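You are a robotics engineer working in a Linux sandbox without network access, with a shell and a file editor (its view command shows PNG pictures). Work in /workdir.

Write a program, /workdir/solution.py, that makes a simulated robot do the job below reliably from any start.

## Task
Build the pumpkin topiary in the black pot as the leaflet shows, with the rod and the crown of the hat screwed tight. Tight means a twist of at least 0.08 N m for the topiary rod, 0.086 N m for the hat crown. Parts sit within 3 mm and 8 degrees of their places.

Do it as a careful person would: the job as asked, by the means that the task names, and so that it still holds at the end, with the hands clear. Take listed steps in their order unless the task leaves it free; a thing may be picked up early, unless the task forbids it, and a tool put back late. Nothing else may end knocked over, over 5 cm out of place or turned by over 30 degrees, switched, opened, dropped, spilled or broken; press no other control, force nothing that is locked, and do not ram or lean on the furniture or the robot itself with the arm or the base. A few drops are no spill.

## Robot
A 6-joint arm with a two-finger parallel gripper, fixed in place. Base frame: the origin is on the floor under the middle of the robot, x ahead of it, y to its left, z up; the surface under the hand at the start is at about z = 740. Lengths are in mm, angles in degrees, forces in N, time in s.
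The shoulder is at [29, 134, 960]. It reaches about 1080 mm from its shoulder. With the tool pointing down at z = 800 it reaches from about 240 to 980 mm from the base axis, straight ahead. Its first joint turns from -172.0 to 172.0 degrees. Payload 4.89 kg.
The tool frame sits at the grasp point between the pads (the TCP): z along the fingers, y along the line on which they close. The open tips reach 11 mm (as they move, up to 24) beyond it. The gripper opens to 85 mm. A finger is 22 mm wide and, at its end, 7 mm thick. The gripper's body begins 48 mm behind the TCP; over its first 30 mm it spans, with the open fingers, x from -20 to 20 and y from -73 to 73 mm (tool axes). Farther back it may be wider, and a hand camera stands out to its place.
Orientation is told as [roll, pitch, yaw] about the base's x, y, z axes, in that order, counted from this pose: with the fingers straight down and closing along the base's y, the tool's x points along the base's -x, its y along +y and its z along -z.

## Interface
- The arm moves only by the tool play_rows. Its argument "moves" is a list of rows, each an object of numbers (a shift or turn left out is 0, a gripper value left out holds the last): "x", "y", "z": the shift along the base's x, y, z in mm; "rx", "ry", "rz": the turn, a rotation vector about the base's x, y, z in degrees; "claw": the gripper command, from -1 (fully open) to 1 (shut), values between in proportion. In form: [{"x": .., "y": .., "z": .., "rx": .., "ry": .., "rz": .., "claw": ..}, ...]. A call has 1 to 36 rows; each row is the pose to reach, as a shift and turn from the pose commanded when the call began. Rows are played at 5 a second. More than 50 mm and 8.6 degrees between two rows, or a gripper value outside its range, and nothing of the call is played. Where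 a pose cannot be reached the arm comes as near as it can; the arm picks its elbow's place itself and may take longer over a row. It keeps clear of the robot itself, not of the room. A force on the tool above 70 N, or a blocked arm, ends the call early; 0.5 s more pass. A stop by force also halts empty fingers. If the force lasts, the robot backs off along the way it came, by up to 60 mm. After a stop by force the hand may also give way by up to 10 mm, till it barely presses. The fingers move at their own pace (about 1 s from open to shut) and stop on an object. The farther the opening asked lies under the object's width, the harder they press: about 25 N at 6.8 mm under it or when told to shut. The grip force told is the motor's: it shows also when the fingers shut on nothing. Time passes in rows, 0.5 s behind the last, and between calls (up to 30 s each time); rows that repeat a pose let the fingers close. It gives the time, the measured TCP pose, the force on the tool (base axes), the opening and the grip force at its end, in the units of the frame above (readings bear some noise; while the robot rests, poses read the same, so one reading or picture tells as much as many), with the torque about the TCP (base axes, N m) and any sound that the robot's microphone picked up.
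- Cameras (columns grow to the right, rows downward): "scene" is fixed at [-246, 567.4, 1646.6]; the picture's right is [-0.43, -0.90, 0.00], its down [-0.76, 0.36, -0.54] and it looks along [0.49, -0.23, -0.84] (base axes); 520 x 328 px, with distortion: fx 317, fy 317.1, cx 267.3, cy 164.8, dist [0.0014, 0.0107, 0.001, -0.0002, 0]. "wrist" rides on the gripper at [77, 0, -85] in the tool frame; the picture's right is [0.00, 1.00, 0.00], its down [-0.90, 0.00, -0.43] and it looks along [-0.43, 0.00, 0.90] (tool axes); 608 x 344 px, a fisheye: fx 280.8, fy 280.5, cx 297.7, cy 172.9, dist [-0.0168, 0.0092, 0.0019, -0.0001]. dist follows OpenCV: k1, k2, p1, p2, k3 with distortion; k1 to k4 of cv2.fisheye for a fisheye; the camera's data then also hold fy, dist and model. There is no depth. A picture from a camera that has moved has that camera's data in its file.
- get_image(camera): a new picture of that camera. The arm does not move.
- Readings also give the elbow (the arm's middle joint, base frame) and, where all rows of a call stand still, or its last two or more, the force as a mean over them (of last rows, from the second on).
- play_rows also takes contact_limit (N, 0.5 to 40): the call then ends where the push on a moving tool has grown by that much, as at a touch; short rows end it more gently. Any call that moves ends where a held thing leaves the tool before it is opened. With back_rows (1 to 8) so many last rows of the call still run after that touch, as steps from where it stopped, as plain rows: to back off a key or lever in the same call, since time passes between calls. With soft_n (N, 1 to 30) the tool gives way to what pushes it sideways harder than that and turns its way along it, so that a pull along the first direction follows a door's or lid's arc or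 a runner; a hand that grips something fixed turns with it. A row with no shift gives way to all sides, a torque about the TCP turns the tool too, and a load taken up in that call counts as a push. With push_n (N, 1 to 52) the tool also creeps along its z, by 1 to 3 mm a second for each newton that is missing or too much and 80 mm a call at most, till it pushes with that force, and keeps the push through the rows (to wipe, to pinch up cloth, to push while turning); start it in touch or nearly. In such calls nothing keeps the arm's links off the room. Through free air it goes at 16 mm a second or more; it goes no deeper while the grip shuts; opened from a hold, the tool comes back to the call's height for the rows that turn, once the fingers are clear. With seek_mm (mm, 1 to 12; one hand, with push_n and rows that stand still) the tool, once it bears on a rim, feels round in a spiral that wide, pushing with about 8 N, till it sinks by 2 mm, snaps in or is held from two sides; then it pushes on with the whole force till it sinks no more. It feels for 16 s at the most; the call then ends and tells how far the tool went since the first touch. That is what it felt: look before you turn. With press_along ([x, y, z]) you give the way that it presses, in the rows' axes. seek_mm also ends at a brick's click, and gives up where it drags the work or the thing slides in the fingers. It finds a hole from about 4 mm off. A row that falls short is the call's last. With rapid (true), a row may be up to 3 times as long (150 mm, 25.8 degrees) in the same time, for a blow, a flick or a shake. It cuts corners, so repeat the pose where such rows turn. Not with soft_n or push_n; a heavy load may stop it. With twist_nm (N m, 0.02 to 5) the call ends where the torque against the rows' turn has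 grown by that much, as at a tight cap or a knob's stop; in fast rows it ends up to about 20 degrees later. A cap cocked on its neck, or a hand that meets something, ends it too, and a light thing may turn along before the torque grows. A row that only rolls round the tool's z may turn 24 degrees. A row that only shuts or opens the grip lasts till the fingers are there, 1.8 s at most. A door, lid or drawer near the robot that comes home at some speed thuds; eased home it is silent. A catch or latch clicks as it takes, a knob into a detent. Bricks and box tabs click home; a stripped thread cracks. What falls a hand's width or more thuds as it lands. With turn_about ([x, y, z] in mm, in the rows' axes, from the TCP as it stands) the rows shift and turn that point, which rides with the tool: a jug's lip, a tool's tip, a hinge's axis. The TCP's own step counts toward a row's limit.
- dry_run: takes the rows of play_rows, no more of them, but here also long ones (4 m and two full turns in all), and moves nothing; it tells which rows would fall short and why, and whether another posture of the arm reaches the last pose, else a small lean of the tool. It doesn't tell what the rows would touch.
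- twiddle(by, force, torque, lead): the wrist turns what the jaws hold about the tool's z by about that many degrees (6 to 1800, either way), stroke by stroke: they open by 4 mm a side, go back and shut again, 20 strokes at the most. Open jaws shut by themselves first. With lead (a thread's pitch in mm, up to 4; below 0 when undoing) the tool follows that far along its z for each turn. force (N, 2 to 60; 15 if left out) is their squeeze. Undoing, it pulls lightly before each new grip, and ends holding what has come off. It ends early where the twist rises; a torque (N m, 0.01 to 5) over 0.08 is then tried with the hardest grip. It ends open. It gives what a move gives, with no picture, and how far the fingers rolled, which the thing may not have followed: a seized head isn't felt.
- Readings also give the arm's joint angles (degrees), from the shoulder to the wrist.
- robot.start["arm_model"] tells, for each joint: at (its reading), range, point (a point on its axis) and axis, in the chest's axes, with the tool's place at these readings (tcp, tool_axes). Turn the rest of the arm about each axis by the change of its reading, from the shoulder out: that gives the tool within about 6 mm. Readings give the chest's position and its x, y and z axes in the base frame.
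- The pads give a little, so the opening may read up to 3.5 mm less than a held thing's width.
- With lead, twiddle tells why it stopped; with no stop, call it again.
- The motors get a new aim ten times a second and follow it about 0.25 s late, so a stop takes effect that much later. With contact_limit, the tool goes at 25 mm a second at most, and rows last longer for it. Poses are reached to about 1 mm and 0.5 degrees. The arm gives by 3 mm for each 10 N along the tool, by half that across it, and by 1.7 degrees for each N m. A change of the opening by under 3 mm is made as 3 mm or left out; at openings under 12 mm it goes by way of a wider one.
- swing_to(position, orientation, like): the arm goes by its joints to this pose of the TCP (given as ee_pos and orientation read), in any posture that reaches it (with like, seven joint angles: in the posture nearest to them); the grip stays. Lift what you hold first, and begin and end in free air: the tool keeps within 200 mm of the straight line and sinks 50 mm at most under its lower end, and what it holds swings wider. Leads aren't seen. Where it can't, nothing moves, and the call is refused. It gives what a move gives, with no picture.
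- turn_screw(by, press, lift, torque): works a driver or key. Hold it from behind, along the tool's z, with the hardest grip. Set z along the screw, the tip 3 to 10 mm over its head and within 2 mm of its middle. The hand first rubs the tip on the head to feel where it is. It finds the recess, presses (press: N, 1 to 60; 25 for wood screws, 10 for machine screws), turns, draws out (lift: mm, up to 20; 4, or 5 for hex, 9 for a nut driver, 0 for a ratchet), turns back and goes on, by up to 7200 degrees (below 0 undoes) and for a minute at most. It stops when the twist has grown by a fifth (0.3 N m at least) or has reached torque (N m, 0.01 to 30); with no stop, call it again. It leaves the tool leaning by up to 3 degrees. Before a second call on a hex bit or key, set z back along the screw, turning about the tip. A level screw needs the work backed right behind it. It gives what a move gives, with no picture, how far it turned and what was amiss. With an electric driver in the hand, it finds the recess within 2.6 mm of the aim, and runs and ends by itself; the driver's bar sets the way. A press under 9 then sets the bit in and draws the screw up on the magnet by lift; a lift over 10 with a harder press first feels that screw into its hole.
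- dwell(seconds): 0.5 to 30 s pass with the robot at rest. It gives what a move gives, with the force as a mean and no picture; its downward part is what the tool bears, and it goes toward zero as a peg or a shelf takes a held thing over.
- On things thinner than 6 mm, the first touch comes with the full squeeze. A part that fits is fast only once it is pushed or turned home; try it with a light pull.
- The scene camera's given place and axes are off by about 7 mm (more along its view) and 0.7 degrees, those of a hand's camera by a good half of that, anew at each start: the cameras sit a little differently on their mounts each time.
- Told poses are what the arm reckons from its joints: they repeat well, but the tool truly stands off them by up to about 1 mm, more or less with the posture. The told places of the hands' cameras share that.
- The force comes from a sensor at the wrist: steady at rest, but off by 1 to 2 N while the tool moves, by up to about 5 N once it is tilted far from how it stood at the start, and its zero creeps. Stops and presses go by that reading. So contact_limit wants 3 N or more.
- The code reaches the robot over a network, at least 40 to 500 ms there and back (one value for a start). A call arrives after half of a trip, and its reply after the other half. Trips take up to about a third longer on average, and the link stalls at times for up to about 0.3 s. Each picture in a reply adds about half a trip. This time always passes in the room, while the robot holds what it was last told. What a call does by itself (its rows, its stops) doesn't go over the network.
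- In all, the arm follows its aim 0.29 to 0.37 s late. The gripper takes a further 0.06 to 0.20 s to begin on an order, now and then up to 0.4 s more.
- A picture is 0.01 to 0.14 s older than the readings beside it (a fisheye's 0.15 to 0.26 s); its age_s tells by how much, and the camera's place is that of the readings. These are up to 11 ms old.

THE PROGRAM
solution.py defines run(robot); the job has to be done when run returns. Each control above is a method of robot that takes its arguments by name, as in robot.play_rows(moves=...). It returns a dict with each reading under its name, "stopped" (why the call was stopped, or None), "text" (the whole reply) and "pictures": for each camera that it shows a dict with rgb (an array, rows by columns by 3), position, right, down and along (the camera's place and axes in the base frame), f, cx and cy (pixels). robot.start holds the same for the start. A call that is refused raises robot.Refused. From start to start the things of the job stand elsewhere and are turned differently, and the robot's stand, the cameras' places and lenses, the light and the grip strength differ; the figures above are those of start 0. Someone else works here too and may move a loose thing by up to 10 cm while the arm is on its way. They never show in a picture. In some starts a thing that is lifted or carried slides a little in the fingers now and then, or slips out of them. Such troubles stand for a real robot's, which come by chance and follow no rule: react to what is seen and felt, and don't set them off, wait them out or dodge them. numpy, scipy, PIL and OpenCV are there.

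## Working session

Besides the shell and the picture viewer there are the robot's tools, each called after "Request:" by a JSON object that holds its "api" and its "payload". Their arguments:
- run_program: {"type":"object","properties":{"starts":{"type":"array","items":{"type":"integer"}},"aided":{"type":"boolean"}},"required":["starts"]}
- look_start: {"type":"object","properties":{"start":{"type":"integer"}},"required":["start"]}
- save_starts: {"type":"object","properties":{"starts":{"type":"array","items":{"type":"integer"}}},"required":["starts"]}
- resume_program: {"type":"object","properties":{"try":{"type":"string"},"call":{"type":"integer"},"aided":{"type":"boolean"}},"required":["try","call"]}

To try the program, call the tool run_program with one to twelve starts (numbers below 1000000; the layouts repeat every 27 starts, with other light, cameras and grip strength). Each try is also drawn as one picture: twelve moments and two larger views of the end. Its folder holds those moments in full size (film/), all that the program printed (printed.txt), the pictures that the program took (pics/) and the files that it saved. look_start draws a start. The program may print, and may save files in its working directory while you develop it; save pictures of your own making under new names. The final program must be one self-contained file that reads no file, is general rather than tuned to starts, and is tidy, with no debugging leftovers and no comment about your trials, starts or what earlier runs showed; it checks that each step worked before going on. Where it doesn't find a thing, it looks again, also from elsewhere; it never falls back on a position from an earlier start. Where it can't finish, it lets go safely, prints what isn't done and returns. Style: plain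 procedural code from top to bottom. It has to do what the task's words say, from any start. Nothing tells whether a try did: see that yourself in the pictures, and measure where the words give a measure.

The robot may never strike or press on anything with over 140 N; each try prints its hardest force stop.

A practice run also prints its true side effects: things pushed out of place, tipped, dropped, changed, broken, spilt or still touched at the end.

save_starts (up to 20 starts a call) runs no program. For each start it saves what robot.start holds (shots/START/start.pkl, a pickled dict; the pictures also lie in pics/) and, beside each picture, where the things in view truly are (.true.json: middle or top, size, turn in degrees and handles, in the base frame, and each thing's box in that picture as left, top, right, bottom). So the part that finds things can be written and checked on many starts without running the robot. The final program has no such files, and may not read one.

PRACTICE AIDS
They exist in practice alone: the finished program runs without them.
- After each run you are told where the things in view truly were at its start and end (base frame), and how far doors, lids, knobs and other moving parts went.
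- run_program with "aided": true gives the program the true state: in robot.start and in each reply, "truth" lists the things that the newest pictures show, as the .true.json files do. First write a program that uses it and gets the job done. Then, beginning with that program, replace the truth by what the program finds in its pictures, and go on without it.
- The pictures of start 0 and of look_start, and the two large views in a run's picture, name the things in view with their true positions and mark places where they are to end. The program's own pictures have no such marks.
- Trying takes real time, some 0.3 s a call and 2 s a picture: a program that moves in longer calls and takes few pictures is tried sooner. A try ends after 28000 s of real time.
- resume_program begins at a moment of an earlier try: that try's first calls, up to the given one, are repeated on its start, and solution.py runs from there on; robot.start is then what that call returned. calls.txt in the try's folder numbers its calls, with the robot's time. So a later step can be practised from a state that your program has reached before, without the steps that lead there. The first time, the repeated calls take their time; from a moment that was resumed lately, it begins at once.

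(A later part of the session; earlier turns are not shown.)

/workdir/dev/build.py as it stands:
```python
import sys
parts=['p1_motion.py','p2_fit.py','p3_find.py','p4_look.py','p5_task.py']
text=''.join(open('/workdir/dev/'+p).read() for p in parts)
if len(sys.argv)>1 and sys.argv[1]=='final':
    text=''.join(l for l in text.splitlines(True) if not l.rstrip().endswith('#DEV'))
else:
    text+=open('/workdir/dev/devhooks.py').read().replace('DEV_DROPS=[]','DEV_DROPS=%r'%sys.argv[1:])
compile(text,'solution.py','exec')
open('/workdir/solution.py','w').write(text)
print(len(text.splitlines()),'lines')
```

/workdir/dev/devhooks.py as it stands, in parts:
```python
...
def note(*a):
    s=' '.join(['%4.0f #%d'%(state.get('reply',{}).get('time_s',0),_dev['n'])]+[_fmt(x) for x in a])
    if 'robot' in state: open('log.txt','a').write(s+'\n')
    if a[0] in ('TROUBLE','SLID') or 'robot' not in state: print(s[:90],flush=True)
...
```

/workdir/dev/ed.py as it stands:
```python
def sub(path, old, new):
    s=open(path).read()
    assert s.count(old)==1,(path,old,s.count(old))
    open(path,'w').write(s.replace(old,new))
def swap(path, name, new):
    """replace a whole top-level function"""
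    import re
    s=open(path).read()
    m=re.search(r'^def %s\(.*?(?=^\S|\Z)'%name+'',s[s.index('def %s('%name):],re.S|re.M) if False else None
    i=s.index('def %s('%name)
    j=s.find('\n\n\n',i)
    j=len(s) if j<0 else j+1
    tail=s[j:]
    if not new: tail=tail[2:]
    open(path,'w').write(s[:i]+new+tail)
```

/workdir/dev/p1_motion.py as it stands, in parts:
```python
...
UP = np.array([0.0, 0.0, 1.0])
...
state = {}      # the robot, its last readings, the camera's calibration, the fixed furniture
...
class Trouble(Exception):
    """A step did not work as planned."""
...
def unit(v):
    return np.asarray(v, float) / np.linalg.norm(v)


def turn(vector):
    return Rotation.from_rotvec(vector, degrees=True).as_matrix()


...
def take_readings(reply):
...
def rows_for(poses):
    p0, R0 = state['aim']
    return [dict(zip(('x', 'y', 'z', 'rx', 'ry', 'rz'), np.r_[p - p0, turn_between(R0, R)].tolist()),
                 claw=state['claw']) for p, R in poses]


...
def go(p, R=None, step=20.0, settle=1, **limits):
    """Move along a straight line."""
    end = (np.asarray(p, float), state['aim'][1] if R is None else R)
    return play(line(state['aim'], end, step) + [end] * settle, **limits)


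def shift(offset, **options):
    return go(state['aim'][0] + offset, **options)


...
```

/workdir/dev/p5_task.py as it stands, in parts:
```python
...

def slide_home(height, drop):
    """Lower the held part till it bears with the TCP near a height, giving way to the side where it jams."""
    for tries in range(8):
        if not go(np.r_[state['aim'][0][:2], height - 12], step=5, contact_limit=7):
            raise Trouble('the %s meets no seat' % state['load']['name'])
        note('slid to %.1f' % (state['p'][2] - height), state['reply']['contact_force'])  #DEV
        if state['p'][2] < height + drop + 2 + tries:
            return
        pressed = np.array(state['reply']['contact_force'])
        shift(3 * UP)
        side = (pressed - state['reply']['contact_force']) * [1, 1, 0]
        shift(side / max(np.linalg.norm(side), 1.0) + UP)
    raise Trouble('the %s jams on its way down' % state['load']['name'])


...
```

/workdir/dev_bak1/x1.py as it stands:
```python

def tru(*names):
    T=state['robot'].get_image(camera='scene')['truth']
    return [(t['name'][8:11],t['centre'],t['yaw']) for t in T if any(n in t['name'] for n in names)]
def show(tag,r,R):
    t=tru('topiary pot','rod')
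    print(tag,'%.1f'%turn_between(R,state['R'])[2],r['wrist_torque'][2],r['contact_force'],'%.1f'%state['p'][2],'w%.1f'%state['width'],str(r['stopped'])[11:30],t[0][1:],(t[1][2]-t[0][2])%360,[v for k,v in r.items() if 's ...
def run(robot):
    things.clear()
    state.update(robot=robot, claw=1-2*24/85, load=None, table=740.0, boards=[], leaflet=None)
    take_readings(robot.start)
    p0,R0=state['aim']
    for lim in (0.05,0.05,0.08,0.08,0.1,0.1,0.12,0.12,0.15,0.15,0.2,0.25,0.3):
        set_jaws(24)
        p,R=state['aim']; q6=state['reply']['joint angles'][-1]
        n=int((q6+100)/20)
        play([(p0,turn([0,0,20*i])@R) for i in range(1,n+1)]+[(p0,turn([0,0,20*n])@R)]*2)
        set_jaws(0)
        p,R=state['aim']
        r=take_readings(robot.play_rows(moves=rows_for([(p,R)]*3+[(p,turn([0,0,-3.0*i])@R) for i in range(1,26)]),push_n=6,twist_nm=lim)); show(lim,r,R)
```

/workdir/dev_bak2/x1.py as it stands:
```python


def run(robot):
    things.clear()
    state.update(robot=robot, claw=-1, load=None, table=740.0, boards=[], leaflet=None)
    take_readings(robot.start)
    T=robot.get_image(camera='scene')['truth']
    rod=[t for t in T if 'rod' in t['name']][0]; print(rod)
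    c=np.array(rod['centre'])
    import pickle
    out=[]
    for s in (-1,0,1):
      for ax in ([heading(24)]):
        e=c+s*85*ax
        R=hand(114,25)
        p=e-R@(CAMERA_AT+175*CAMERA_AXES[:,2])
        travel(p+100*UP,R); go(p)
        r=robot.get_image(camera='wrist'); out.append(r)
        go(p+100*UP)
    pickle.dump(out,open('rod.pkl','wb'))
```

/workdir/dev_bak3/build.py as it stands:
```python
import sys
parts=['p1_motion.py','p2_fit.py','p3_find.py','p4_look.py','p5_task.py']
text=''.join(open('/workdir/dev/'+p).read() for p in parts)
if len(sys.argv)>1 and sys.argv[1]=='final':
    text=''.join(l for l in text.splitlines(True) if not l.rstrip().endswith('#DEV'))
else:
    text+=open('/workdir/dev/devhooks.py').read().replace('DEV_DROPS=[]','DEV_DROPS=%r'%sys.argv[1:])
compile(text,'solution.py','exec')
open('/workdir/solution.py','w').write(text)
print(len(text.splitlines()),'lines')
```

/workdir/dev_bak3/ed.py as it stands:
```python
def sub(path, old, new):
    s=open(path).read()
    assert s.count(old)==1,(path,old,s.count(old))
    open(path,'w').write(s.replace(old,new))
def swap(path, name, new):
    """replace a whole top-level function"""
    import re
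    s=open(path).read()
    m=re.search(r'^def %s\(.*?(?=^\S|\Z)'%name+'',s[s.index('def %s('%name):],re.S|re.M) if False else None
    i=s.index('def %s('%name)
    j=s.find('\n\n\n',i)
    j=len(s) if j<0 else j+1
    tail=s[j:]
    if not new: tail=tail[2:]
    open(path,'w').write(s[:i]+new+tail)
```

View /workdir/dev/m1.png

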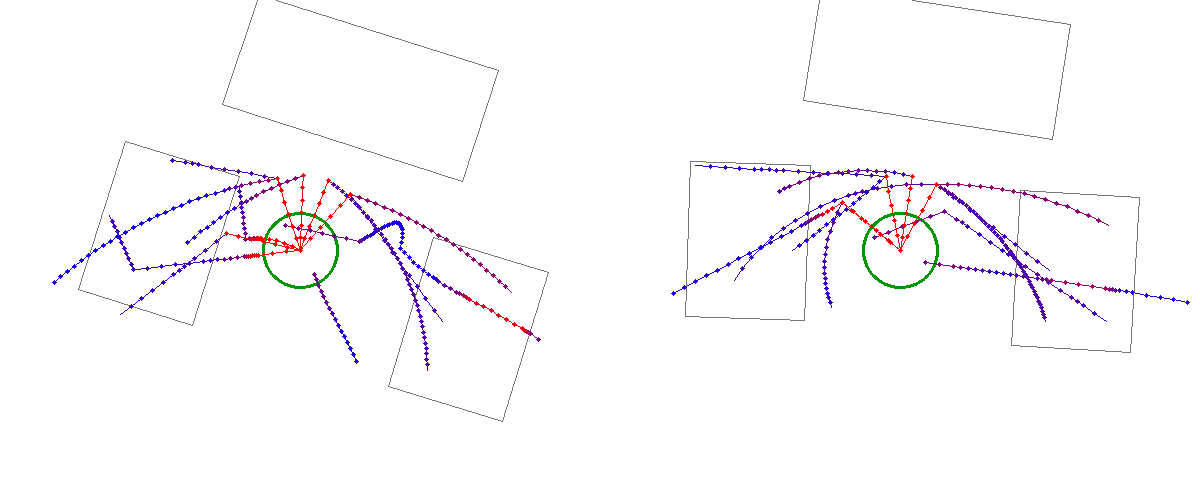

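```bash
cd /workdir && grep -n -B14 -A12 "jams" runs/030_start12/log.txt | cut -c1-170; grep -h "slid to" runs/030_start*/log.txt | awk '{print $5}' | sort -n | awk '{a[int($1+100)-100]++} END{for(k in a) print k,a[k]}' | sort -n | tr '\n' ';'
```

```text
95- 802 #69 grip 58.90 41.60 [-0.1 0.1 0.1] (-0.10 -1.10 1.10)
96- 813 #70 in hand large 0.40 0.53 [-1.1 0.2 -2.6] -0.5 lean -40 w58.5 true[-0.3 -0.9 -1.8]t7
97- 813 #70 over pot 0.80 [0.4 -0.5 0.0] 118
98- 818 #70 touch [0.0 0.0 0.0] [-0.6 -0.0 -17.4] (-0.60 0.10 -0.60)
99- 824 #70 touch [0.5 0.0 0.0] [0.4 0.2 -15.4] (0.90 1.40 -1.20)
100- 830 #70 in at [-1.1 -0.7 -21.4]
101- 832 #70 slid to 140.1 (2.30 1.30 -6.40)
102- 835 #70 slid to 139.7 (1.60 1.30 -7.80)
103- 839 #70 slid to 140.6 (1.80 0.70 -6.90)
104- 842 #70 slid to 141.0 (2.20 0.30 -5.90)
105- 846 #70 slid to 139.9 (1.90 0.80 -6.30)
106- 850 #70 slid to 139.5 (1.90 0.50 -6.30)
107- 853 #70 slid to 138.8 (2.10 1.10 -6.10)
108- 857 #70 slid to 138.7 (1.70 0.50 -6.00)
109: 859 #70 TROUBLE the large pumpkin jams on its way down
110- 924 #73 topiary 0.69 3 [1.3 1.6 0.0] err[0.1 0.4 -0.0]t0
111- 924 #73 absent bead 0.18 0.05
112- 924 #73 seated large 0.24 0.01 [0.2 -0.4 -4.5] 0.12 err[33.3 194.0 85.5]t0
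113- 961 #83 find_pot 0.74 0.68 [319.3 545.6 780.0]
114- 961 #83 board 0.90 0.72 [125.1 656.0 140.6 12.0] err[0.1 1.0 -0.4]
115- 961 #83 board 0.86 0.75 [487.6 277.2 135.0 26.0] err[-0.4 1.2 0.0]
116- 961 #83 large (0.80) (err[-0.4 -0.3 -0.1]t0)
117- 961 #83 small (0.80) (err[0.1 -0.2 -0.9]t0)
118- 961 #83 brim (0.74) (err[0.6 0.1 0.7]t0)
119- 961 #83 crown (0.74) (err[0.0 -0.1 -0.2]t0)
120- 961 #83 bead (0.72 0.61) (err[0.0 -0.2 0.7]t0 err[0.2 0.2 1.3]t0)
121- 961 #83 medium (0.36 0.21 0.15) (err[-0.5 -0.9 2.1]t98)
-4 2;-3 1;-2 4;-1 30;0 17;1 6;2 1;5 1;7 1;138 2;139 3;140 2;141 1;
```

```bash
cd /workdir && awk '{print}' runs/030_start12/calls.txt | grep -E " (82[5-9]|83[0-5])\.[0-9]" | head -12; cat dev/x1.py | head -30
```

```text
332 825.3 s play_rows
333 826.7 s play_rows
334 830.2 s play_rows
335 831.8 s play_rows
336 832.9 s play_rows
337 834.1 s play_rows
338 835.3 s play_rows


def run(robot):
    s=robot.start
    print(s['time_s'],s['ee_pos'],s['orientation'],s['grip_width'],s['text'][-260:])
    for i in range(10):
        r=robot.get_image(camera='scene')
        print(r['time_s'],[(t['centre'],t['tilt']) for t in r['truth'] if 'large' in t['name']])
```

```bash
cd /workdir && cat > dev/x1.py <<'E'


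def run(robot):
    state.update(robot=robot, claw=1.0, load=None)
    take_readings(robot.start)
    def show(tag):
        r=robot.dwell(seconds=0.6); take_readings(r); R=state['R']
        T=[(t['centre'],t['tilt']) for t in robot.get_image(camera='scene')['truth'] if 'large' in t['name']]
        print(tag,state['p'].round(1),'F',np.array(r['contact_force']),'T',np.array(r['wrist_torque']),T)
        return np.array(r['contact_force']),np.array(r['wrist_torque']),np.array(T[0][0])
    print(state['R'].round(2))
    for i in range(5):
        F,T,c=show('pressed')
        shift(3*UP)
        F0,T0,c=show('lifted')
        tq=(T-T0)-np.cross((c-state['p'])/1000,F-F0)
        print('dF',F-F0,'torque at centre',tq.round(3),'tool',(state['R'].T@tq).round(3))
        sw=turn(2.5*unit(tq*[1,1,0]))
        p,R=state['aim']
        go(c+sw@(p-c),sw@R)
        z=state['p'][2]
        go(state['aim'][0]-30*UP,step=5,contact_limit=7)
        if state['p'][2]<z-25: print('free'); show('end'); break
E
cat dev/p1_motion.py dev/x1.py dev/devhooks.py > solution.py
```

```text
(no output)
```

Request:
{"api": "resume_program", "payload": {"try": "030_start12", "call": 335, "aided": true}}

```text
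start 12: the program ran to its end; ended at 853 s after 23 calls; force stops 0; side effects: topiary large is still touched; picture: runs/032_start12/film.png
truly, at the start (base frame, mm): topiary pot middle [318.0, 543.0, 780.0], turned -102.0 degrees; leaf collar middle [245.0, 709.0, 757.0], turned -44.0 degrees; large bored pumpkin middle [2.0, 613.0, 775.0], turned 143.0 degrees; spacer bead middle [70.0, 805.0, 749.0], turned -122.0 degrees; medium bored pumpkin middle [49.0, 492.0, 766.0], turned -48.0 degrees; spacer bead middle [164.0, 624.0, 761.0], turned -39.0 degrees; small bored pumpkin middle [456.0, 309.0, 783.0], turned -45.0 degrees; hat brim middle [13.0, 746.0, 744.0], turned -64.0 degrees; candy corn pick middle [693.0, 228.0, 752.0], turned 59.0 degrees; candy corn pick middle [396.0, 479.0, 752.0], turned -64.0 degrees; topiary rod middle [580.0, 298.0, 841.0], turned -45.0 degrees; hat crown middle [396.0, 249.0, 795.0], turned -45.0 degrees; topiary parts board middle [125.0, 655.0, 746.0], turned -39.0 degrees
truly, at the end (base frame, mm): topiary pot middle [318.0, 544.0, 780.0], turned -102.0 degrees; leaf collar middle [317.0, 544.0, 825.0], turned -157.0 degrees; large bored pumpkin middle [316.0, 544.0, 947.0], turned 19.0 degrees; spacer bead middle [70.0, 805.0, 749.0], turned -122.0 degrees; medium bored pumpkin middle [49.0, 492.0, 766.0], turned -48.0 degrees; spacer bead middle [164.0, 624.0, 761.0], turned -39.0 degrees; small bored pumpkin middle [456.0, 309.0, 783.0], turned -45.0 degrees; hat brim middle [13.0, 746.0, 744.0], turned -64.0 degrees; candy corn pick middle [327.0, 590.0, 830.0], turned 84.0 degrees; candy corn pick middle [308.0, 498.0, 830.0], turned -52.0 degrees; topiary rod middle [317.0, 544.0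, 908.0], turned -136.0 degrees; hat crown middle [396.0, 249.0, 795.0], turned -45.0 degrees; topiary leaflet middle [527.0, 687.0, 873.0], turned -48.0 degrees; topiary parts board middle [125.0, 655.0, 746.0], turned -39.0 degrees; topiary fittings board middle [488.0, 276.0, 753.0], turned -45.0 degrees
[[ 0.18  0.97 -0.16]
 [ 0.75 -0.24 -0.62]
 [-0.64 -0.01 -0.77]]
pressed [318.  547.8 999.9] F [ 2.3  1.2 -6. ] T [-0.12  0.35 -0.1 ] [([316.0, 544.0, 996.0], 6)]
lifted [ 317.8  548.2 1004.9] F [ 1.6  1.1 -1.5] T [-0.26  0.18 -0.08] [([316.0, 544.0, 1001.0], 6)]
dF [ 0.7  0.1 -4.5] torque at centre [ 0.121  0.181 -0.023] tool [ 0.171  0.074 -0.115]
pressed [318.4 548.  992.3] F [ 2.8  1.2 -3.7] T [-0.29  0.36 -0.08] [([317.0, 544.0, 988.0], 4)]
lifted [318.8 548.2 995.3] F [ 3.2  0.9 -1.8] T [-0.21  0.26 -0.08] [([317.0, 544.0, 991.0], 4)]
dF [-0.4  0.3 -1.9] torque at centre [-0.089  0.102  0.002] tool [ 0.062 -0.111 -0.047]
pressed [318.1 548.7 977.5] F [ 2.9  1.6 -1.4] T [-0.14  0.42 -0.1 ] [([316.0, 544.0, 973.0], 3)]
lifted [318.4 548.6 980. ] F [ 2.3  1.3 -3.1] T [-0.14  0.35 -0.07] [([316.0, 544.0, 976.0], 3)]
dF [0.6 0.3 1.7] torque at centre [ 0.007  0.068 -0.032] tool [ 0.073 -0.008 -0.02 ]
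free
end [318.1 548.3 950.7] F [ 4.6  0.1 -0.3] T [-0.08  0.28 -0.14] [([316.0, 544.0, 947.0], 2)]
```

```bash
cd /workdir && cat > /tmp/e.py <<'E'
import sys; sys.path.insert(0,'/workdir/dev')
from ed import *
P='/workdir/dev/p5_task.py'
swap(P,'slide_home','''def felt():
    """The force on the tool and the torque about the held part's middle, with the arm at rest."""
    reply = state['robot'].dwell(seconds=0.6)
    force = np.array(reply['contact_force'])
    return np.array([force, reply['wrist_torque'] - np.cross(state['R'] @ state['load']['pos'] / 1000, force)])


def slide_home(height, drop):
    """Lower the held part till it bears with the TCP near a height; where it jams, give way to what is felt."""
    for tries in range(9):
        if not go(np.r_[state['aim'][0][:2], height - 12], step=5, contact_limit=7):
            raise Trouble('the %s meets no seat' % state['load']['name'])
        above = state['p'][2] - height
        note('slid to %.1f' % above, state['reply']['contact_force'])  #DEV
        if above < drop + 2 + tries:
            return
        pressed = felt()
        shift(3 * UP)
        force, torque = (pressed - felt()) * [1, 1, 0]
        swing = turn(2.5 * (above > 15) * torque / max(np.linalg.norm(torque), 0.15))
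        p, R = state['aim']
        offset = R @ state['load']['pos']
        go(p + offset - swing @ offset + force / max(np.linalg.norm(force), 1.5) + UP, swing @ R)
    raise Trouble('the %s jams on its way down' % state['load']['name'])
''')
E
python3 /tmp/e.py; python3 dev/build.py rod
```

```text
1750 lines
```

Request:
{"api": "run_program", "payload": {"starts": [0,5,2,9,20,21], "aided": true}}

```text
start 0: the program ran to its end; ended at 1037 s after 420 calls; force stops 10, the hardest at 278 N; side effects: topiary medium on the floor; picture: runs/033_start0/film.png
truly, at the start (base frame, mm): topiary pot middle [356.0, 412.0, 780.0], turned -150.0 degrees; leaf collar middle [244.0, 654.0, 753.0], turned -70.0 degrees; large bored pumpkin middle [13.0, 546.0, 775.0], turned -150.0 degrees; spacer bead middle [19.0, 633.0, 749.0], turned -40.0 degrees; medium bored pumpkin middle [177.0, 520.0, 772.0], turned 122.0 degrees; spacer bead middle [191.0, 407.0, 749.0], turned -22.0 degrees; small bored pumpkin middle [493.0, 200.0, 783.0], turned -45.0 degrees; hat brim middle [156.0, 718.0, 754.0], turned -144.0 degrees; candy corn pick middle [582.0, 65.0, 751.0], turned -66.0 degrees; candy corn pick middle [358.0, 49.0, 751.0], turned -29.0 degrees; topiary rod middle [617.0, 190.0, 841.0], turned -45.0 degrees; hat crown middle [433.0, 139.0, 795.0], turned -45.0 degrees; topiary fittings board middle [525.0, 167.0, 753.0], turned -45.0 degrees
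truly, at the end (base frame, mm): topiary pot middle [651.0, 423.0, 795.0], turned -140.0 degrees; leaf collar middle [467.0, 880.0, 745.0], turned -47.0 degrees; large bored pumpkin middle [244.0, 746.0, 775.0], turned -155.0 degrees; spacer bead middle [19.0, 633.0, 749.0], turned -40.0 degrees; spacer bead middle [191.0, 407.0, 749.0], turned -22.0 degrees; hat brim middle [186.0, 784.0, 744.0], turned -16.0 degrees; candy corn pick middle [710.0, 410.0, 827.0], turned -141.0 degrees; candy corn pick middle [645.0, 355.0, 788.0], turned 39.0 degrees; topiary rod middle [722.0, 314.0, 831.0], turned 34.0 degrees; topiary leaflet middle [723.0, 696.0, 873.0], turned -45.0 degrees
 196 #28 TROUBLE stopped in row 6: the held thing left the tool; the commanded pose is now
 341 #47 TROUBLE the second pick is nowhere to be seen
 600 #87 TROUBLE stopped in row 5: the held thing left the tool; the commanded pose is now
 859 #119 TROUBLE test drop
 993 #135 TROUBLE the arm fell short of a pose
1002 #135 TROUBLE stopped in row 1: the force on the tool passed its limit at 152 N (the r
1006 #135 TROUBLE stopped in row 1: the force on the tool passed its limit at 99 N (the re
1010 #135 TROUBLE stopped in row 1: the force on the tool passed its limit at 148 N (the r
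1016 #135 TROUBLE stopped in row 1: the force on the tool passed its limit at 199 N (the r
1020 #135 TROUBLE stopped in row 1: the force on the tool passed its limit at 225 N (the r
While letting go: stopped in row 1: the force on the tool passed its limit at 86 N (the readings are from after the stop); the commanded pose is now the measured one
While letting go: stopped in row 2: the force on the tool passed its limit at 159 N (the readings are from after the stop); the commanded pose is now the measured one
While letting go: stopped in row 1: the force on the tool passed its limit at 278 N (the readings are from after the stop); the commanded pose is now the measured one
Not done: rod, leaf collar, large pumpkin, first bead, medium pumpkin, second bead, small pumpkin, hat brim, hat crown

start 5: the program ran to its end; ended at 971 s after 324 calls; force stops 0; side effects: none; picture: runs/033_start5/film.png
truly, at the start (base frame, mm): topiary pot middle [389.0, 370.0, 780.0], turned 52.0 degrees; leaf collar middle [274.0, 627.0, 757.0], turned -88.0 degrees; large bored pumpkin middle [87.0, 694.0, 763.0], turned 135.0 degrees; spacer bead middle [-8.0, 578.0, 749.0], turned -123.0 degrees; medium bored pumpkin middle [150.0, 396.0, 760.0], turned -158.0 degrees; spacer bead middle [248.0, 509.0, 761.0], turned 144.0 degrees; small bored pumpkin middle [491.0, 203.0, 783.0], turned -45.0 degrees; hat brim middle [136.0, 610.0, 757.0], turned 67.0 degrees; candy corn pick middle [604.0, 86.0, 751.0], turned -47.0 degrees; candy corn pick middle [550.0, -5.0, 751.0], turned -13.0 degrees; topiary rod middle [615.0, 192.0, 841.0], turned -45.0 degrees; hat crown middle [431.0, 143.0, 795.0], turned -45.0 degrees; topiary fittings board middle [523.0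, 170.0, 753.0], turned -45.0 degrees
truly, at the end (base frame, mm): topiary pot middle [389.0, 370.0, 780.0], turned 52.0 degrees; leaf collar middle [274.0, 627.0, 757.0], turned -88.0 degrees; large bored pumpkin middle [87.0, 694.0, 763.0], turned 135.0 degrees; spacer bead middle [-8.0, 578.0, 749.0], turned -123.0 degrees; medium bored pumpkin middle [150.0, 396.0, 760.0], turned -158.0 degrees; spacer bead middle [248.0, 509.0, 761.0], turned 144.0 degrees; small bored pumpkin middle [491.0, 203.0, 783.0], turned -45.0 degrees; hat brim middle [136.0, 610.0, 757.0], turned 67.0 degrees; candy corn pick middle [360.0, 333.0, 830.0], turned -136.0 degrees; candy corn pick middle [418.0, 407.0, 830.0], turned 45.0 degrees; topiary rod middle [426.0, 432.0, 747.0], turned -153.0 degrees; hat crown middle [499.0, 145.0, 795.0], turned -48.0 degrees; topiary leaflet middle [533.0, 607.0, 873.0], turned -45.0 degrees; topiary parts board middle [190.0, 575.0, 746.0], turned -51.0 degrees
 496 #51 TROUBLE test drop
 620 #66 TROUBLE no place to put down the rod
 625 #66 TROUBLE no place to put down the rod
 782 #81 TROUBLE no place to put down the rod
 787 #81 TROUBLE no place to put down the rod
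 941 #96 TROUBLE no place to put down the rod
 946 #96 TROUBLE no place to put down the rod
Not done: rod, leaf collar, large pumpkin, first bead, medium pumpkin, second bead, small pumpkin, hat brim, hat crown

start 2: the program ran to its end; ended at 949 s after 357 calls; force stops 0; side effects: none; picture: runs/033_start2/film.png
truly, at the start (base frame, mm): topiary pot middle [426.0, 427.0, 780.0], turned -165.0 degrees; leaf collar middle [381.0, 653.0, 753.0], turned 146.0 degrees; large bored pumpkin middle [204.0, 628.0, 775.0], turned 143.0 degrees; spacer bead middle [175.0, 706.0, 761.0], turned 152.0 degrees; medium bored pumpkin middle [91.0, 495.0, 766.0], turned 124.0 degrees; spacer bead middle [330.0, 576.0, 754.0], turned -139.0 degrees; small bored pumpkin middle [576.0, 285.0, 783.0], turned -46.0 degrees; hat brim middle [203.0, 805.0, 744.0], turned 73.0 degrees; candy corn pick middle [738.0, 220.0, 751.0], turned 147.0 degrees; candy corn pick middle [529.0, 332.0, 751.0], turned 125.0 degrees; topiary rod middle [700.0, 272.0, 841.0], turned -46.0 degrees; hat crown middle [515.0, 226.0, 795.0], turned -46.0 degrees; topiary parts board middle [212.0, 623.0, 746.0], turned -45.0 degrees; topiary leaflet middle [650.0, 660.0, 873.0], turned -51.0 degrees
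truly, at the end (base frame, mm): topiary pot middle [426.0, 427.0, 780.0], turned -165.0 degrees; leaf collar middle [381.0, 653.0, 753.0], turned 146.0 degrees; large bored pumpkin middle [204.0, 628.0, 775.0], turned 143.0 degrees; spacer bead middle [175.0, 706.0, 761.0], turned 152.0 degrees; medium bored pumpkin middle [91.0, 495.0, 766.0], turned 124.0 degrees; spacer bead middle [330.0, 576.0, 754.0], turned -139.0 degrees; small bored pumpkin middle [576.0, 285.0, 783.0], turned -46.0 degrees; hat brim middle [203.0, 805.0, 744.0], turned 73.0 degrees; candy corn pick middle [380.0, 415.0, 830.0], turned 20.0 degrees; candy corn pick middle [471.0, 440.0, 830.0], turned -18.0 degrees; topiary rod middle [565.0, 455.0, 747.0], turned -98.0 degrees; hat crown middle [515.0, 226.0, 795.0], turned -46.0 degrees; topiary leaflet middle [650.0, 660.0, 873.0], turned -51.0 degrees; topiary fittings board middle [608.0, 252.0, 753.0], turned -46.0 degrees
 138 #23 TROUBLE the fingers missed the first pick
 524 #66 TROUBLE test drop
 648 #81 TROUBLE no place to put down the rod
 654 #81 TROUBLE no place to put down the rod
 782 #96 TROUBLE no place to put down the rod
 788 #96 TROUBLE no place to put down the rod
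 921 #111 TROUBLE no place to put down the rod
 926 #111 TROUBLE no place to put down the rod
Not done: rod, leaf collar, large pumpkin, first bead, medium pumpkin, second bead, small pumpkin, hat brim, hat crown

start 9: the program ran to its end; ended at 1716 s after 664 calls; force stops 0; side effects: none; picture: runs/033_start9/film.png
truly, at the start (base frame, mm): topiary pot middle [512.0, 354.0, 780.0], turned -156.0 degrees; leaf collar middle [400.0, 627.0, 757.0], turned 160.0 degrees; large bored pumpkin middle [171.0, 613.0, 763.0], turned -5.0 degrees; spacer bead middle [307.0, 601.0, 761.0], turned -130.0 degrees; medium bored pumpkin middle [305.0, 477.0, 772.0], turned 112.0 degrees; spacer bead middle [399.0, 536.0, 761.0], turned -34.0 degrees; small bored pumpkin middle [633.0, 203.0, 783.0], turned -45.0 degrees; hat brim middle [279.0, 676.0, 757.0], turned -1.0 degrees; candy corn pick middle [768.0, 107.0, 751.0], turned -46.0 degrees; candy corn pick middle [566.0, 293.0, 751.0], turned 52.0 degrees; topiary rod middle [757.0, 192.0, 841.0], turned -45.0 degrees; hat crown middle [573.0, 143.0, 795.0], turned -45.0 degrees; topiary parts board middle [300.0, 563.0, 746.0], turned -37.0 degrees
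truly, at the end (base frame, mm): topiary pot middle [512.0, 354.0, 780.0], turned -156.0 degrees; leaf collar middle [513.0, 354.0, 825.0], turned 61.0 degrees; large bored pumpkin middle [513.0, 354.0, 853.0], turned -147.0 degrees; spacer bead middle [512.0, 353.0, 885.0], turned -5.0 degrees; medium bored pumpkin middle [513.0, 354.0, 914.0], turned 65.0 degrees; spacer bead middle [513.0, 354.0, 943.0], turned -78.0 degrees; small bored pumpkin middle [513.0, 354.0, 969.0], turned -27.0 degrees; hat brim middle [512.0, 354.0, 990.0], turned -42.0 degrees; candy corn pick middle [555.0, 373.0, 830.0], turned -136.0 degrees; candy corn pick middle [469.0, 335.0, 830.0], turned 117.0 degrees; hat crown middle [512.0, 354.0, 1024.0], turned 166.0 degrees; topiary leaflet middle [711.0, 597.0, 873.0], turned -47.0 degrees; topiary parts board middle [300.0, 563.0, 746.0], turned -37.0 degrees; topiary fittings board middle [665.0, 170.0, 753.0], turned -45.0 degrees
 277 #37 TROUBLE no place to put down the second pick
 542 #66 TROUBLE test drop
The topiary is built.

start 20: the program ran to its end; ended at 550 s after 221 calls; force stops 7, the hardest at 187 N; side effects: pressed on making bench with the arm or base; picture: runs/033_start20/film.png
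truly, at the start (base frame, mm): topiary pot middle [431.0, 395.0, 780.0], turned -48.0 degrees; leaf collar middle [357.0, 634.0, 745.0], turned 150.0 degrees; large bored pumpkin middle [40.0, 646.0, 763.0], turned -82.0 degrees; spacer bead middle [168.0, 600.0, 761.0], turned -133.0 degrees; medium bored pumpkin middle [184.0, 481.0, 772.0], turned 120.0 degrees; spacer bead middle [105.0, 417.0, 749.0], turned 142.0 degrees; small bored pumpkin middle [527.0, 238.0, 783.0], turned -45.0 degrees; hat brim middle [168.0, 774.0, 744.0], turned 53.0 degrees; candy corn pick middle [677.0, 160.0, 751.0], turned -68.0 degrees; candy corn pick middle [541.0, 111.0, 776.0], turned -45.0 degrees; topiary rod middle [651.0, 228.0, 841.0], turned -45.0 degrees; hat crown middle [467.0, 178.0, 795.0], turned -45.0 degrees; topiary fittings board middle [559.0, 206.0, 753.0], turned -45.0 degrees
truly, at the end (base frame, mm): topiary pot middle [688.0, 432.0, 780.0], turned -105.0 degrees; leaf collar middle [355.0, 635.0, 745.0], turned 151.0 degrees; large bored pumpkin middle [40.0, 646.0, 763.0], turned -82.0 degrees; spacer bead middle [168.0, 600.0, 761.0], turned -133.0 degrees; medium bored pumpkin middle [184.0, 481.0, 772.0], turned 120.0 degrees; spacer bead middle [105.0, 417.0, 749.0], turned 142.0 degrees; small bored pumpkin middle [527.0, 238.0, 783.0], turned -45.0 degrees; hat brim middle [168.0, 774.0, 744.0], turned 53.0 degrees; candy corn pick middle [676.0, 387.0, 830.0], turned 176.0 degrees; candy corn pick middle [701.0, 477.0, 830.0], turned -54.0 degrees; topiary rod middle [688.0, 432.0, 915.0], turned 117.0 degrees; hat crown middle [467.0, 178.0, 795.0], turned -45.0 degrees; topiary fittings board middle [559.0, 206.0, 753.0], turned -45.0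 degrees
 375 #46 TROUBLE test drop
 509 #62 TROUBLE the arm fell short of a pose
 519 #62 TROUBLE stopped in row 1: the force on the tool passed its limit at 150 N (the re
 525 #62 TROUBLE stopped in row 1: the force on the tool passed its limit at 160 N (the re
 532 #62 TROUBLE stopped in row 1: the force on the tool passed its limit at 96 N (the rea
 537 #62 TROUBLE stopped in row 4: the force on the tool passed its limit at 169 N (the re
 546 #62 TROUBLE row 1 steps farther than a row can; nothing moved
Not done: rod, leaf collar, large pumpkin, first bead, medium pumpkin, second bead, small pumpkin, hat brim, hat crown

start 21: the program ran to its end; ended at 1785 s after 714 calls; force stops 0; side effects: none; picture: runs/033_start21/film.png
truly, at the start (base frame, mm): topiary pot middle [403.0, 445.0, 780.0], turned 78.0 degrees; leaf collar middle [396.0, 653.0, 757.0], turned 151.0 degrees; large bored pumpkin middle [225.0, 624.0, 775.0], turned 134.0 degrees; spacer bead middle [103.0, 556.0, 754.0], turned -36.0 degrees; medium bored pumpkin middle [227.0, 480.0, 772.0], turned -110.0 degrees; spacer bead middle [308.0, 547.0, 761.0], turned -30.0 degrees; small bored pumpkin middle [598.0, 238.0, 783.0], turned -45.0 degrees; hat brim middle [306.0, 700.0, 757.0], turned -32.0 degrees; candy corn pick middle [689.0, 92.0, 751.0], turned -43.0 degrees; candy corn pick middle [443.0, 136.0, 751.0], turned -96.0 degrees; topiary rod middle [721.0, 228.0, 841.0], turned -45.0 degrees; hat crown middle [537.0, 178.0, 795.0], turned -45.0 degrees; topiary fittings board middle [629.0, 206.0, 753.0], turned -45.0 degrees; topiary leaflet middle [658.0, 640.0, 873.0], turned -50.0 degrees
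truly, at the end (base frame, mm): topiary pot middle [403.0, 447.0, 780.0], turned 77.0 degrees; leaf collar middle [402.0, 447.0, 825.0], turned 35.0 degrees; large bored pumpkin middle [402.0, 447.0, 853.0], turned 55.0 degrees; spacer bead middle [403.0, 447.0, 943.0], turned -62.0 degrees; medium bored pumpkin middle [402.0, 447.0, 914.0], turned -140.0 degrees; small bored pumpkin middle [403.0, 447.0, 969.0], turned -20.0 degrees; hat brim middle [403.0, 447.0, 990.0], turned -70.0 degrees; candy corn pick middle [413.0, 493.0, 830.0], turned -99.0 degrees; candy corn pick middle [392.0, 401.0, 830.0], turned -17.0 degrees; hat crown middle [403.0, 447.0, 1024.0], turned 175.0 degrees; topiary parts board middle [256.0, 614.0, 746.0], turned -44.0 degrees; topiary leaflet middle [658.0, 640.0, 873.0], turned -50.0 degrees
 434 #51 TROUBLE test drop
1450 #132 TROUBLE stopped in row 13: the held thing left the tool; the commanded pose is n
The topiary is built.
```

```bash
cd /workdir && awk '$1>=940' runs/033_start0/log.txt | cut -c1-900 | head -24; echo; awk '$1>=455' runs/033_start20/log.txt | cut -c1-900 | head -20
```

```text
 944 #133 locate rod 4 (0.66) (89.95 [0.3 -0.4 0.5] err[1.3 -1.0 0.0]t90)
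 960 #134 hover 0.69 1.00 [-0.7 0.8 -1.3] lean -72 slant 18 [38.8 0.0 35.2] 28.00
 968 #134 grip 14.10 24.40 [-0.2 0.4 -0.3] (-0.80 1.30 0.20)
 983 #135 in hand rod 0.81 0.82 [-1.4 0.7 1.2] 0.7 lean -72 w14.1 true[0.3 0.7 -0.5]t0
 988 #135 thread touch True 18 [0.2 -0.2 -1.3]
 993 #135 time_s: 993.0
ee_pos: [336.8, 419.6, 963.0]
orientation: [0.4, -72.0, -21.3]
contact_force: [-2.3, 1.1, 3.1]
wrist_torque: [-0.11, 0.16, -0.38]
grip_width: 13.7
grip_force: 24.7
joint angles: [67.6, 22.8, 0.0, 122.5, 150.0, 161.9, 85.2]
elbow: [115.9, 154.8, 1352.1]
out of reach, approached as far as the arm can: row 3 (row 3: the arm would meet the robot's body; short by 2.0 mm and 6.0 degrees)
joints allow a turn about the tool's z of: [90.0, -170.0]
chest position: [-0.0, -0.1, 960.0]
chest axes: [[1.0, 0.0, 0.0], [0.0, 1.0, 0.0001], [0.0, -0.0001, 1.0]] (67.60 22.80 0.00 122.50 150.00 161.90 85.20) [56.2 45.3 64.0 41.0 124.7 167.4]
 993 #135 TROUBLE the arm fell short of a pose
1002 #135 TROUBLE stopped in row 1: the force on the tool passed its limit at 152 N (the readings are from after the stop); the commanded pose is now the measured one
1006 #135 TROUBLE stopped in row 1: the force on the tool passed its limit at 99 N (the readings are from after the stop); the commanded pose is now the measured one
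1010 #135 TROUBLE stopped in row 1: the force on the tool passed its limit at 148 N (the readings are from after the stop); the commanded pose is now the measured one
1016 #135 TROUBLE stopped in row 1: the force on the tool passed its limit at 199 N (the readings are from after the stop); the commanded pose is now the measured one
1020 #135 TROUBLE stopped in row 1: the force on the tool passed its limit at 225 N (the readings are from after the stop); the commanded pose is now the measured one

 463 #60 locate rod 4 (0.63) (87.55 [0.2 -2.4 4.0] err[-0.3 -0.7 0.4]t88)
 478 #61 hover 0.70 1.00 [-1.0 0.7 -1.8] lean -72 slant 16 [41.8 0.0 30.7] 28.00
 486 #61 grip 13.60 27.50 [-0.3 0.3 -0.3] (-1.70 -0.40 -1.00)
 497 #62 in hand rod 0.69 0.68 [-0.5 0.8 0.2] 1.1 lean -72 w13.6 true[-1.0 0.2 0.5]t0
 502 #62 thread touch True 34 [0.4 0.4 -2.9]
 509 #62 time_s: 509.3
ee_pos: [416.3, 402.1, 961.9]
orientation: [0.3, -72.8, -29.3]
contact_force: [-6.3, 0.2, 4.3]
wrist_torque: [-0.49, -0.89, 0.51]
grip_width: 13.6
grip_force: 27.7
joint angles: [58.9, 26.8, 0.0, 117.5, 151.3, 162.6, 82.7]
elbow: [153.0, 168.0, 1339.1]
out of reach, approached as far as the arm can: row 11 (row 11: the arm would meet the robot's body; short by 2.0 mm and 6.0 degrees)
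joints allow a turn about the tool's z of: [90.0, -170.0]
chest position: [-0.2, -0.1, 960.0]
chest axes: [[1.0, 0.0, 0.0002], [0.0, 1.0, 0.0001], [-0.0002, -0.0001, 1.0]] (58.90 26.80 0.00 117.50 151.30 162.60 82.70) [48.2 49.7 55.9 37.4 124.7 166.8]
 509 #62 TROUBLE the arm fell short of a pose
 519 #62 TROUBLE stopped in row 1: the force on the tool passed its limit at 150 N (the readings are from after the stop); the commanded pose is now the measured one
```

View /workdir/runs/033_start20/film.png

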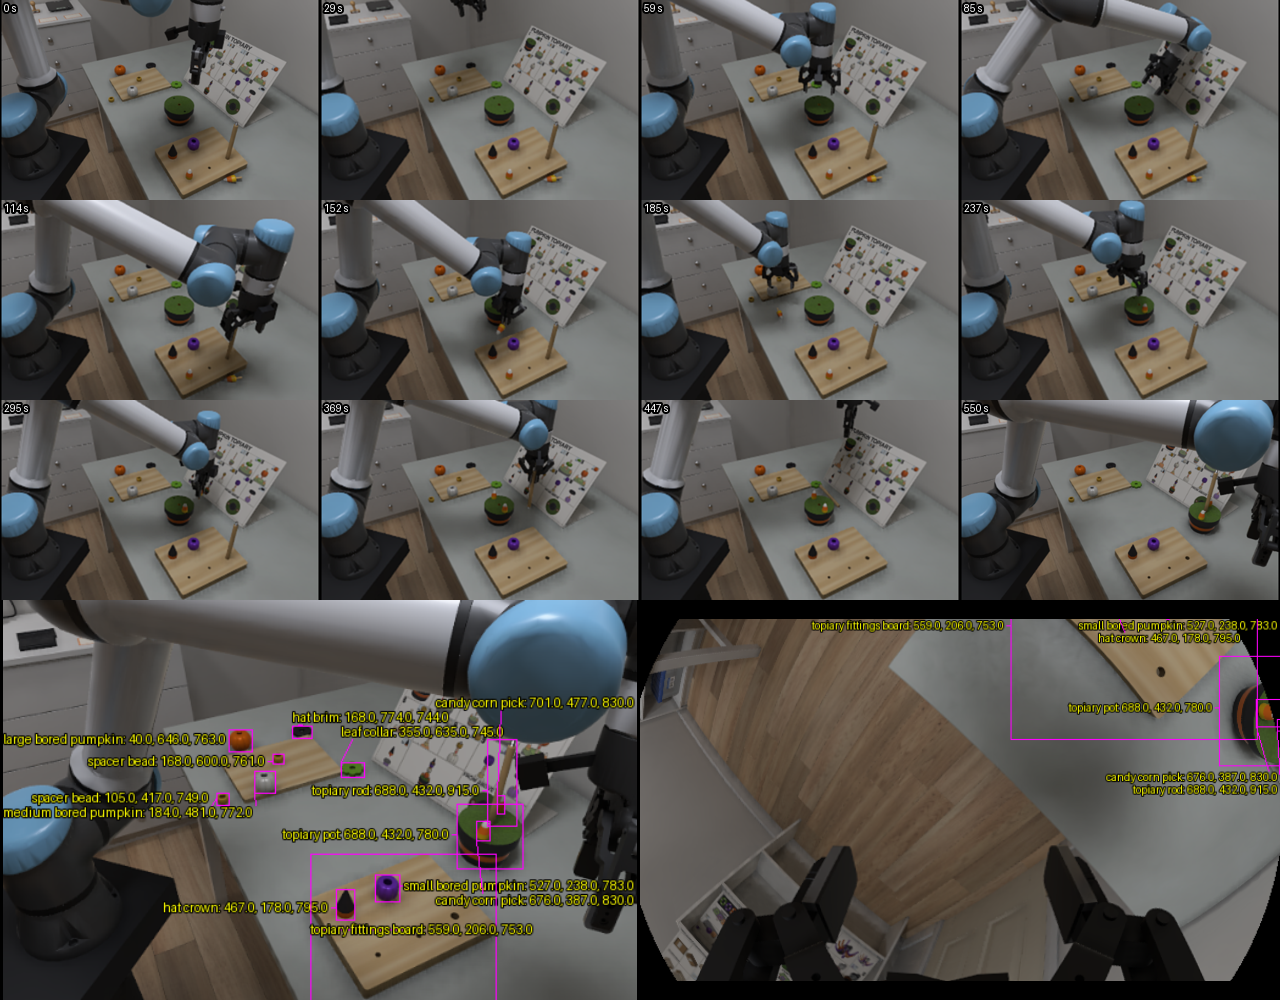

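```bash
cd /workdir && awk '$2>=497' runs/033_start20/calls.txt | head -24 | tr '\n' ';'; cat > dev/x1.py <<'E'


def run(robot):
    s=robot.start
    print(s['time_s'],s['ee_pos'],s['orientation'],s['grip_width'],s['joint angles'],s['text'][-420:])
E
cat dev/p1_motion.py dev/x1.py dev/devhooks.py > solution.py; ls runs/033_start20/
```

```text
197 498.8 s play_rows;198 501.6 s play_rows;199 506.3 s play_rows;200 509.3 s play_rows;201 510.9 s dwell;202 512.1 s play_rows;203 513.9 s play_rows;204 515.3 s play_rows;205 516.5 s play_rows;206 518.9 s play_rows;207 520.1 s dwell;208 524.8 s play_rows;209 526.2 s dwell;210 531.5 s play_rows;211 533.0 s dwell;212 535.6 s play_rows;213 536.9 s play_rows;214 538.0 s dwell;215 539.4 s play_rows;216 540.8 s play_rows;217 546.0 s play_rows;218 547.7 s dwell;219 549.0 s play_rows;220 550.4 s play_rows;calls.txt
film
film.png
log.txt
pics
printed.txt
solution.py
world.pkl
```

Request:
{"api": "resume_program", "payload": {"try": "033_start20", "call": 205}}

```text
start 20: the program ran to its end; ended at 517 s after 0 calls; force stops 0; side effects: none; picture: runs/034_start20/film.png
truly, at the start (base frame, mm): topiary pot middle [431.0, 395.0, 780.0], turned -48.0 degrees; leaf collar middle [357.0, 634.0, 745.0], turned 150.0 degrees; large bored pumpkin middle [40.0, 646.0, 763.0], turned -82.0 degrees; spacer bead middle [168.0, 600.0, 761.0], turned -133.0 degrees; medium bored pumpkin middle [184.0, 481.0, 772.0], turned 120.0 degrees; spacer bead middle [105.0, 417.0, 749.0], turned 142.0 degrees; small bored pumpkin middle [527.0, 238.0, 783.0], turned -45.0 degrees; hat brim middle [168.0, 774.0, 744.0], turned 53.0 degrees; candy corn pick middle [677.0, 160.0, 751.0], turned -68.0 degrees; candy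 corn pick middle [541.0, 111.0, 776.0], turned -45.0 degrees; topiary rod middle [651.0, 228.0, 841.0], turned -45.0 degrees; hat crown middle [467.0, 178.0, 795.0], turned -45.0 degrees; topiary fittings board middle [559.0, 206.0, 753.0], turned -45.0 degrees
truly, at the end (base frame, mm): topiary pot middle [430.0, 396.0, 780.0], turned -48.0 degrees; leaf collar middle [355.0, 635.0, 745.0], turned 151.0 degrees; large bored pumpkin middle [40.0, 646.0, 763.0], turned -82.0 degrees; spacer bead middle [168.0, 600.0, 761.0], turned -133.0 degrees; medium bored pumpkin middle [184.0, 481.0, 772.0], turned 120.0 degrees; spacer bead middle [105.0, 417.0, 749.0], turned 142.0 degrees; small bored pumpkin middle [527.0, 238.0, 783.0], turned -45.0 degrees; hat brim middle [168.0, 774.0, 744.0], turned 53.0 degrees; candy corn pick middle [462.0, 361.0, 830.0], turned -114.0 degrees; candy corn pick middle [399.0, 431.0, 830.0], turned -6.0 degrees; topiary rod middle [430.0, 396.0, 915.0], turned 51.0 degrees; hat crown middle [467.0, 178.0, 795.0], turned -45.0 degrees; topiary leaflet middle [599.0, 629.0, 873.0], turned -41.0 degrees; topiary fittings board middle [559.0, 206.0, 753.0], turned -45.0 degrees; topiary parts board middle [177.0, 587.0, 746.0], turned -45.0 degrees
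516.5 [416.8, 401.9, 976.7] [0.7, -72.0, -29.6] 23.1 [58.7, 24.6, 0.0, 117.2, 149.4, 161.8, 82.2]  976.7]
orientation: [0.7, -72.0, -29.6]
contact_force: [-1.7, 0.2, -7.7]
mean force: [-0.99, -0.46, -6.15]
wrist_torque: [-0.19, -0.83, 0.41]
grip_width: 23.1
grip_force: 0.0
joint angles: [58.7, 24.6, 0.0, 117.2, 149.4, 161.8, 82.2]
elbow: [146.1, 155.0, 1346.0]
joints allow a turn about the tool's z of: [90.0, -10.0]
chest position: [-0.0, 0.0, 960.0]
chest axes: [[1.0, 0.0, 0.0], [0.0, 1.0, 0.0], [0.0, 0.0, 1.0]]
```

Request:
{"api": "resume_program", "payload": {"try": "033_start20", "call": 206}}

```text
start 20: the program ran to its end; ended at 519 s after 0 calls; force stops 1, the hardest at 150 N; side effects: topiary rod does not stay where it was left; topiary corn2 does not stay where it was left; picture: runs/035_start20/film.png
truly, at the start (base frame, mm): topiary pot middle [431.0, 395.0, 780.0], turned -48.0 degrees; leaf collar middle [357.0, 634.0, 745.0], turned 150.0 degrees; large bored pumpkin middle [40.0, 646.0, 763.0], turned -82.0 degrees; spacer bead middle [168.0, 600.0, 761.0], turned -133.0 degrees; medium bored pumpkin middle [184.0, 481.0, 772.0], turned 120.0 degrees; spacer bead middle [105.0, 417.0, 749.0], turned 142.0 degrees; small bored pumpkin middle [527.0, 238.0, 783.0], turned -45.0 degrees; hat brim middle [168.0, 774.0, 744.0], turned 53.0 degrees; candy corn pick middle [677.0, 160.0, 751.0], turned -68.0 degrees; candy corn pick middle [541.0, 111.0, 776.0], turned -45.0 degrees; topiary rod middle [651.0, 228.0, 841.0], turned -45.0 degrees; hat crown middle [467.0, 178.0, 795.0], turned -45.0 degrees; topiary fittings board middle [559.0, 206.0, 753.0], turned -45.0 degrees
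truly, at the end (base frame, mm): topiary pot middle [431.0, 397.0, 782.0], turned -48.0 degrees; leaf collar middle [355.0, 635.0, 745.0], turned 151.0 degrees; large bored pumpkin middle [40.0, 646.0, 763.0], turned -82.0 degrees; medium bored pumpkin middle [184.0, 481.0, 772.0], turned 120.0 degrees; spacer bead middle [105.0, 417.0, 749.0], turned 142.0 degrees; small bored pumpkin middle [527.0, 238.0, 783.0], turned -45.0 degrees; candy corn pick middle [465.0, 364.0, 832.0], turned -114.0 degrees; candy corn pick middle [402.0, 434.0, 832.0], turned -6.0 degrees; topiary rod middle [436.0, 401.0, 917.0], turned 61.0 degrees; hat crown middle [467.0, 178.0, 795.0], turned -45.0 degrees; topiary fittings board middle [559.0, 206.0, 753.0], turned -45.0 degrees; topiary leaflet middle [599.0, 629.0, 873.0], turned -41.0 degrees; topiary parts board middle [177.0, 587.0, 746.0], turned -45.0 degrees
518.9 [443.2, 398.9, 943.0] [20.5, -78.9, -50.7] 25.7 [56.9, 36.1, 0.0, 115.9, 169.0, 169.1, 76.6] .9, 169.0, 169.1, 76.6]
elbow: [191.1, 214.0, 1303.0]
joints allow a turn about the tool's z of: [100.0, -140.0]
chest position: [-0.5, -0.2, 960.0]
chest axes: [[1.0, -0.0001, 0.0006], [0.0001, 1.0, 0.0003], [-0.0006, -0.0003, 1.0]]
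stops so far: 1, the hardest at 150 N
stopped in row 1: the force on the tool passed its limit at 150 N (the readings are from after the stop); the commanded pose is now the measured one
```

```bash
cd /workdir && cat > dev/x1.py <<'E'


def run(robot):
    state.update(robot=robot, claw=-0.0, load=None)
    take_readings(robot.start)
    p,R=state['aim']
    for name,poses in (('up',[(p+k*5*UP,R) for k in range(1,8)]),('up2',[(p+k*20*UP,R) for k in range(1,4)]),('down',[(p-k*5*UP,R) for k in range(1,4)]),
        ('ccw',[(p,turn([0,0,5*k])@R) for k in range(1,6)]),('cw',[(p,turn([0,0,-5*k])@R) for k in range(1,6)])):
        r=robot.dry_run(moves=rows_for(poses))
        print(name,{k:v for k,v in r.items() if k!='pictures'})
E
cat dev/p1_motion.py dev/x1.py dev/devhooks.py > solution.py
```

```text
(no output)
```

Request:
{"api": "resume_program", "payload": {"try": "033_start20", "call": 205}}

```text
start 20: the program ran to its end; ended at 517 s after 5 calls; force stops 0; side effects: none; picture: runs/036_start20/film.png
truly, at the start (base frame, mm): topiary pot middle [431.0, 395.0, 780.0], turned -48.0 degrees; leaf collar middle [357.0, 634.0, 745.0], turned 150.0 degrees; large bored pumpkin middle [40.0, 646.0, 763.0], turned -82.0 degrees; spacer bead middle [168.0, 600.0, 761.0], turned -133.0 degrees; medium bored pumpkin middle [184.0, 481.0, 772.0], turned 120.0 degrees; spacer bead middle [105.0, 417.0, 749.0], turned 142.0 degrees; small bored pumpkin middle [527.0, 238.0, 783.0], turned -45.0 degrees; hat brim middle [168.0, 774.0, 744.0], turned 53.0 degrees; candy corn pick middle [677.0, 160.0, 751.0], turned -68.0 degrees; candy corn pick middle [541.0, 111.0, 776.0], turned -45.0 degrees; topiary rod middle [651.0, 228.0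, 841.0], turned -45.0 degrees; hat crown middle [467.0, 178.0, 795.0], turned -45.0 degrees; topiary fittings board middle [559.0, 206.0, 753.0], turned -45.0 degrees
truly, at the end (base frame, mm): topiary pot middle [430.0, 396.0, 780.0], turned -48.0 degrees; leaf collar middle [355.0, 635.0, 745.0], turned 151.0 degrees; large bored pumpkin middle [40.0, 646.0, 763.0], turned -82.0 degrees; spacer bead middle [168.0, 600.0, 761.0], turned -133.0 degrees; medium bored pumpkin middle [184.0, 481.0, 772.0], turned 120.0 degrees; spacer bead middle [105.0, 417.0, 749.0], turned 142.0 degrees; small bored pumpkin middle [527.0, 238.0, 783.0], turned -45.0 degrees; hat brim middle [168.0, 774.0, 744.0], turned 53.0 degrees; candy corn pick middle [462.0, 361.0, 830.0], turned -114.0 degrees; candy corn pick middle [399.0, 431.0, 830.0], turned -6.0 degrees; topiary rod middle [430.0, 396.0, 915.0], turned 51.0 degrees; hat crown middle [467.0, 178.0, 795.0], turned -45.0 degrees; topiary leaflet middle [599.0, 629.0, 873.0], turned -41.0 degrees; topiary fittings board middle [559.0, 206.0, 753.0], turned -45.0 degrees; topiary parts board middle [177.0, 587.0, 746.0], turned -45.0 degrees
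up {'stopped': None, 'text': "would fall short: row 4, 5, 6, 7 (row 4: the arm would meet the robot's body; short by 3.0 mm and 0.0 degrees; no clear posture reaches the last pose from here; it does with the tool turned by [-4.0, 2.0, -14.0] degrees about the base axes)", 'would fall short': "row 4, 5, 6, 7 (row 4: the arm would meet the robot's body; short by 3.0 mm and 0.0 degrees; no clear posture reaches the last pose from here; it does with the tool turned by [-4.0, 2.0, -14.0] degrees about the base axes)"}
up2 {'stopped': None, 'text': "would fall short: row 1, 2, 3 (row 1: the arm would meet the robot's body; short by 9.0 mm and 0.0 degrees; no clear posture reaches the last pose from here; it does with the tool turned by [-4.0, 2.0, -14.0] degrees about the base axes)", 'would fall short': "row 1, 2, 3 (row 1: the arm would meet the robot's body; short by 9.0 mm and 0.0 degrees; no clear posture reaches the last pose from here; it does with the tool turned by [-4.0, 2.0, -14.0] degrees about the base axes)"}
down {'stopped': None, 'text': 'every row is in reach', 'every row is in reach': ''}
ccw {'stopped': None, 'text': 'every row is in reach', 'every row is in reach': ''}
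cw {'stopped': None, 'text': 'every row is in reach', 'every row is in reach': ''}
```

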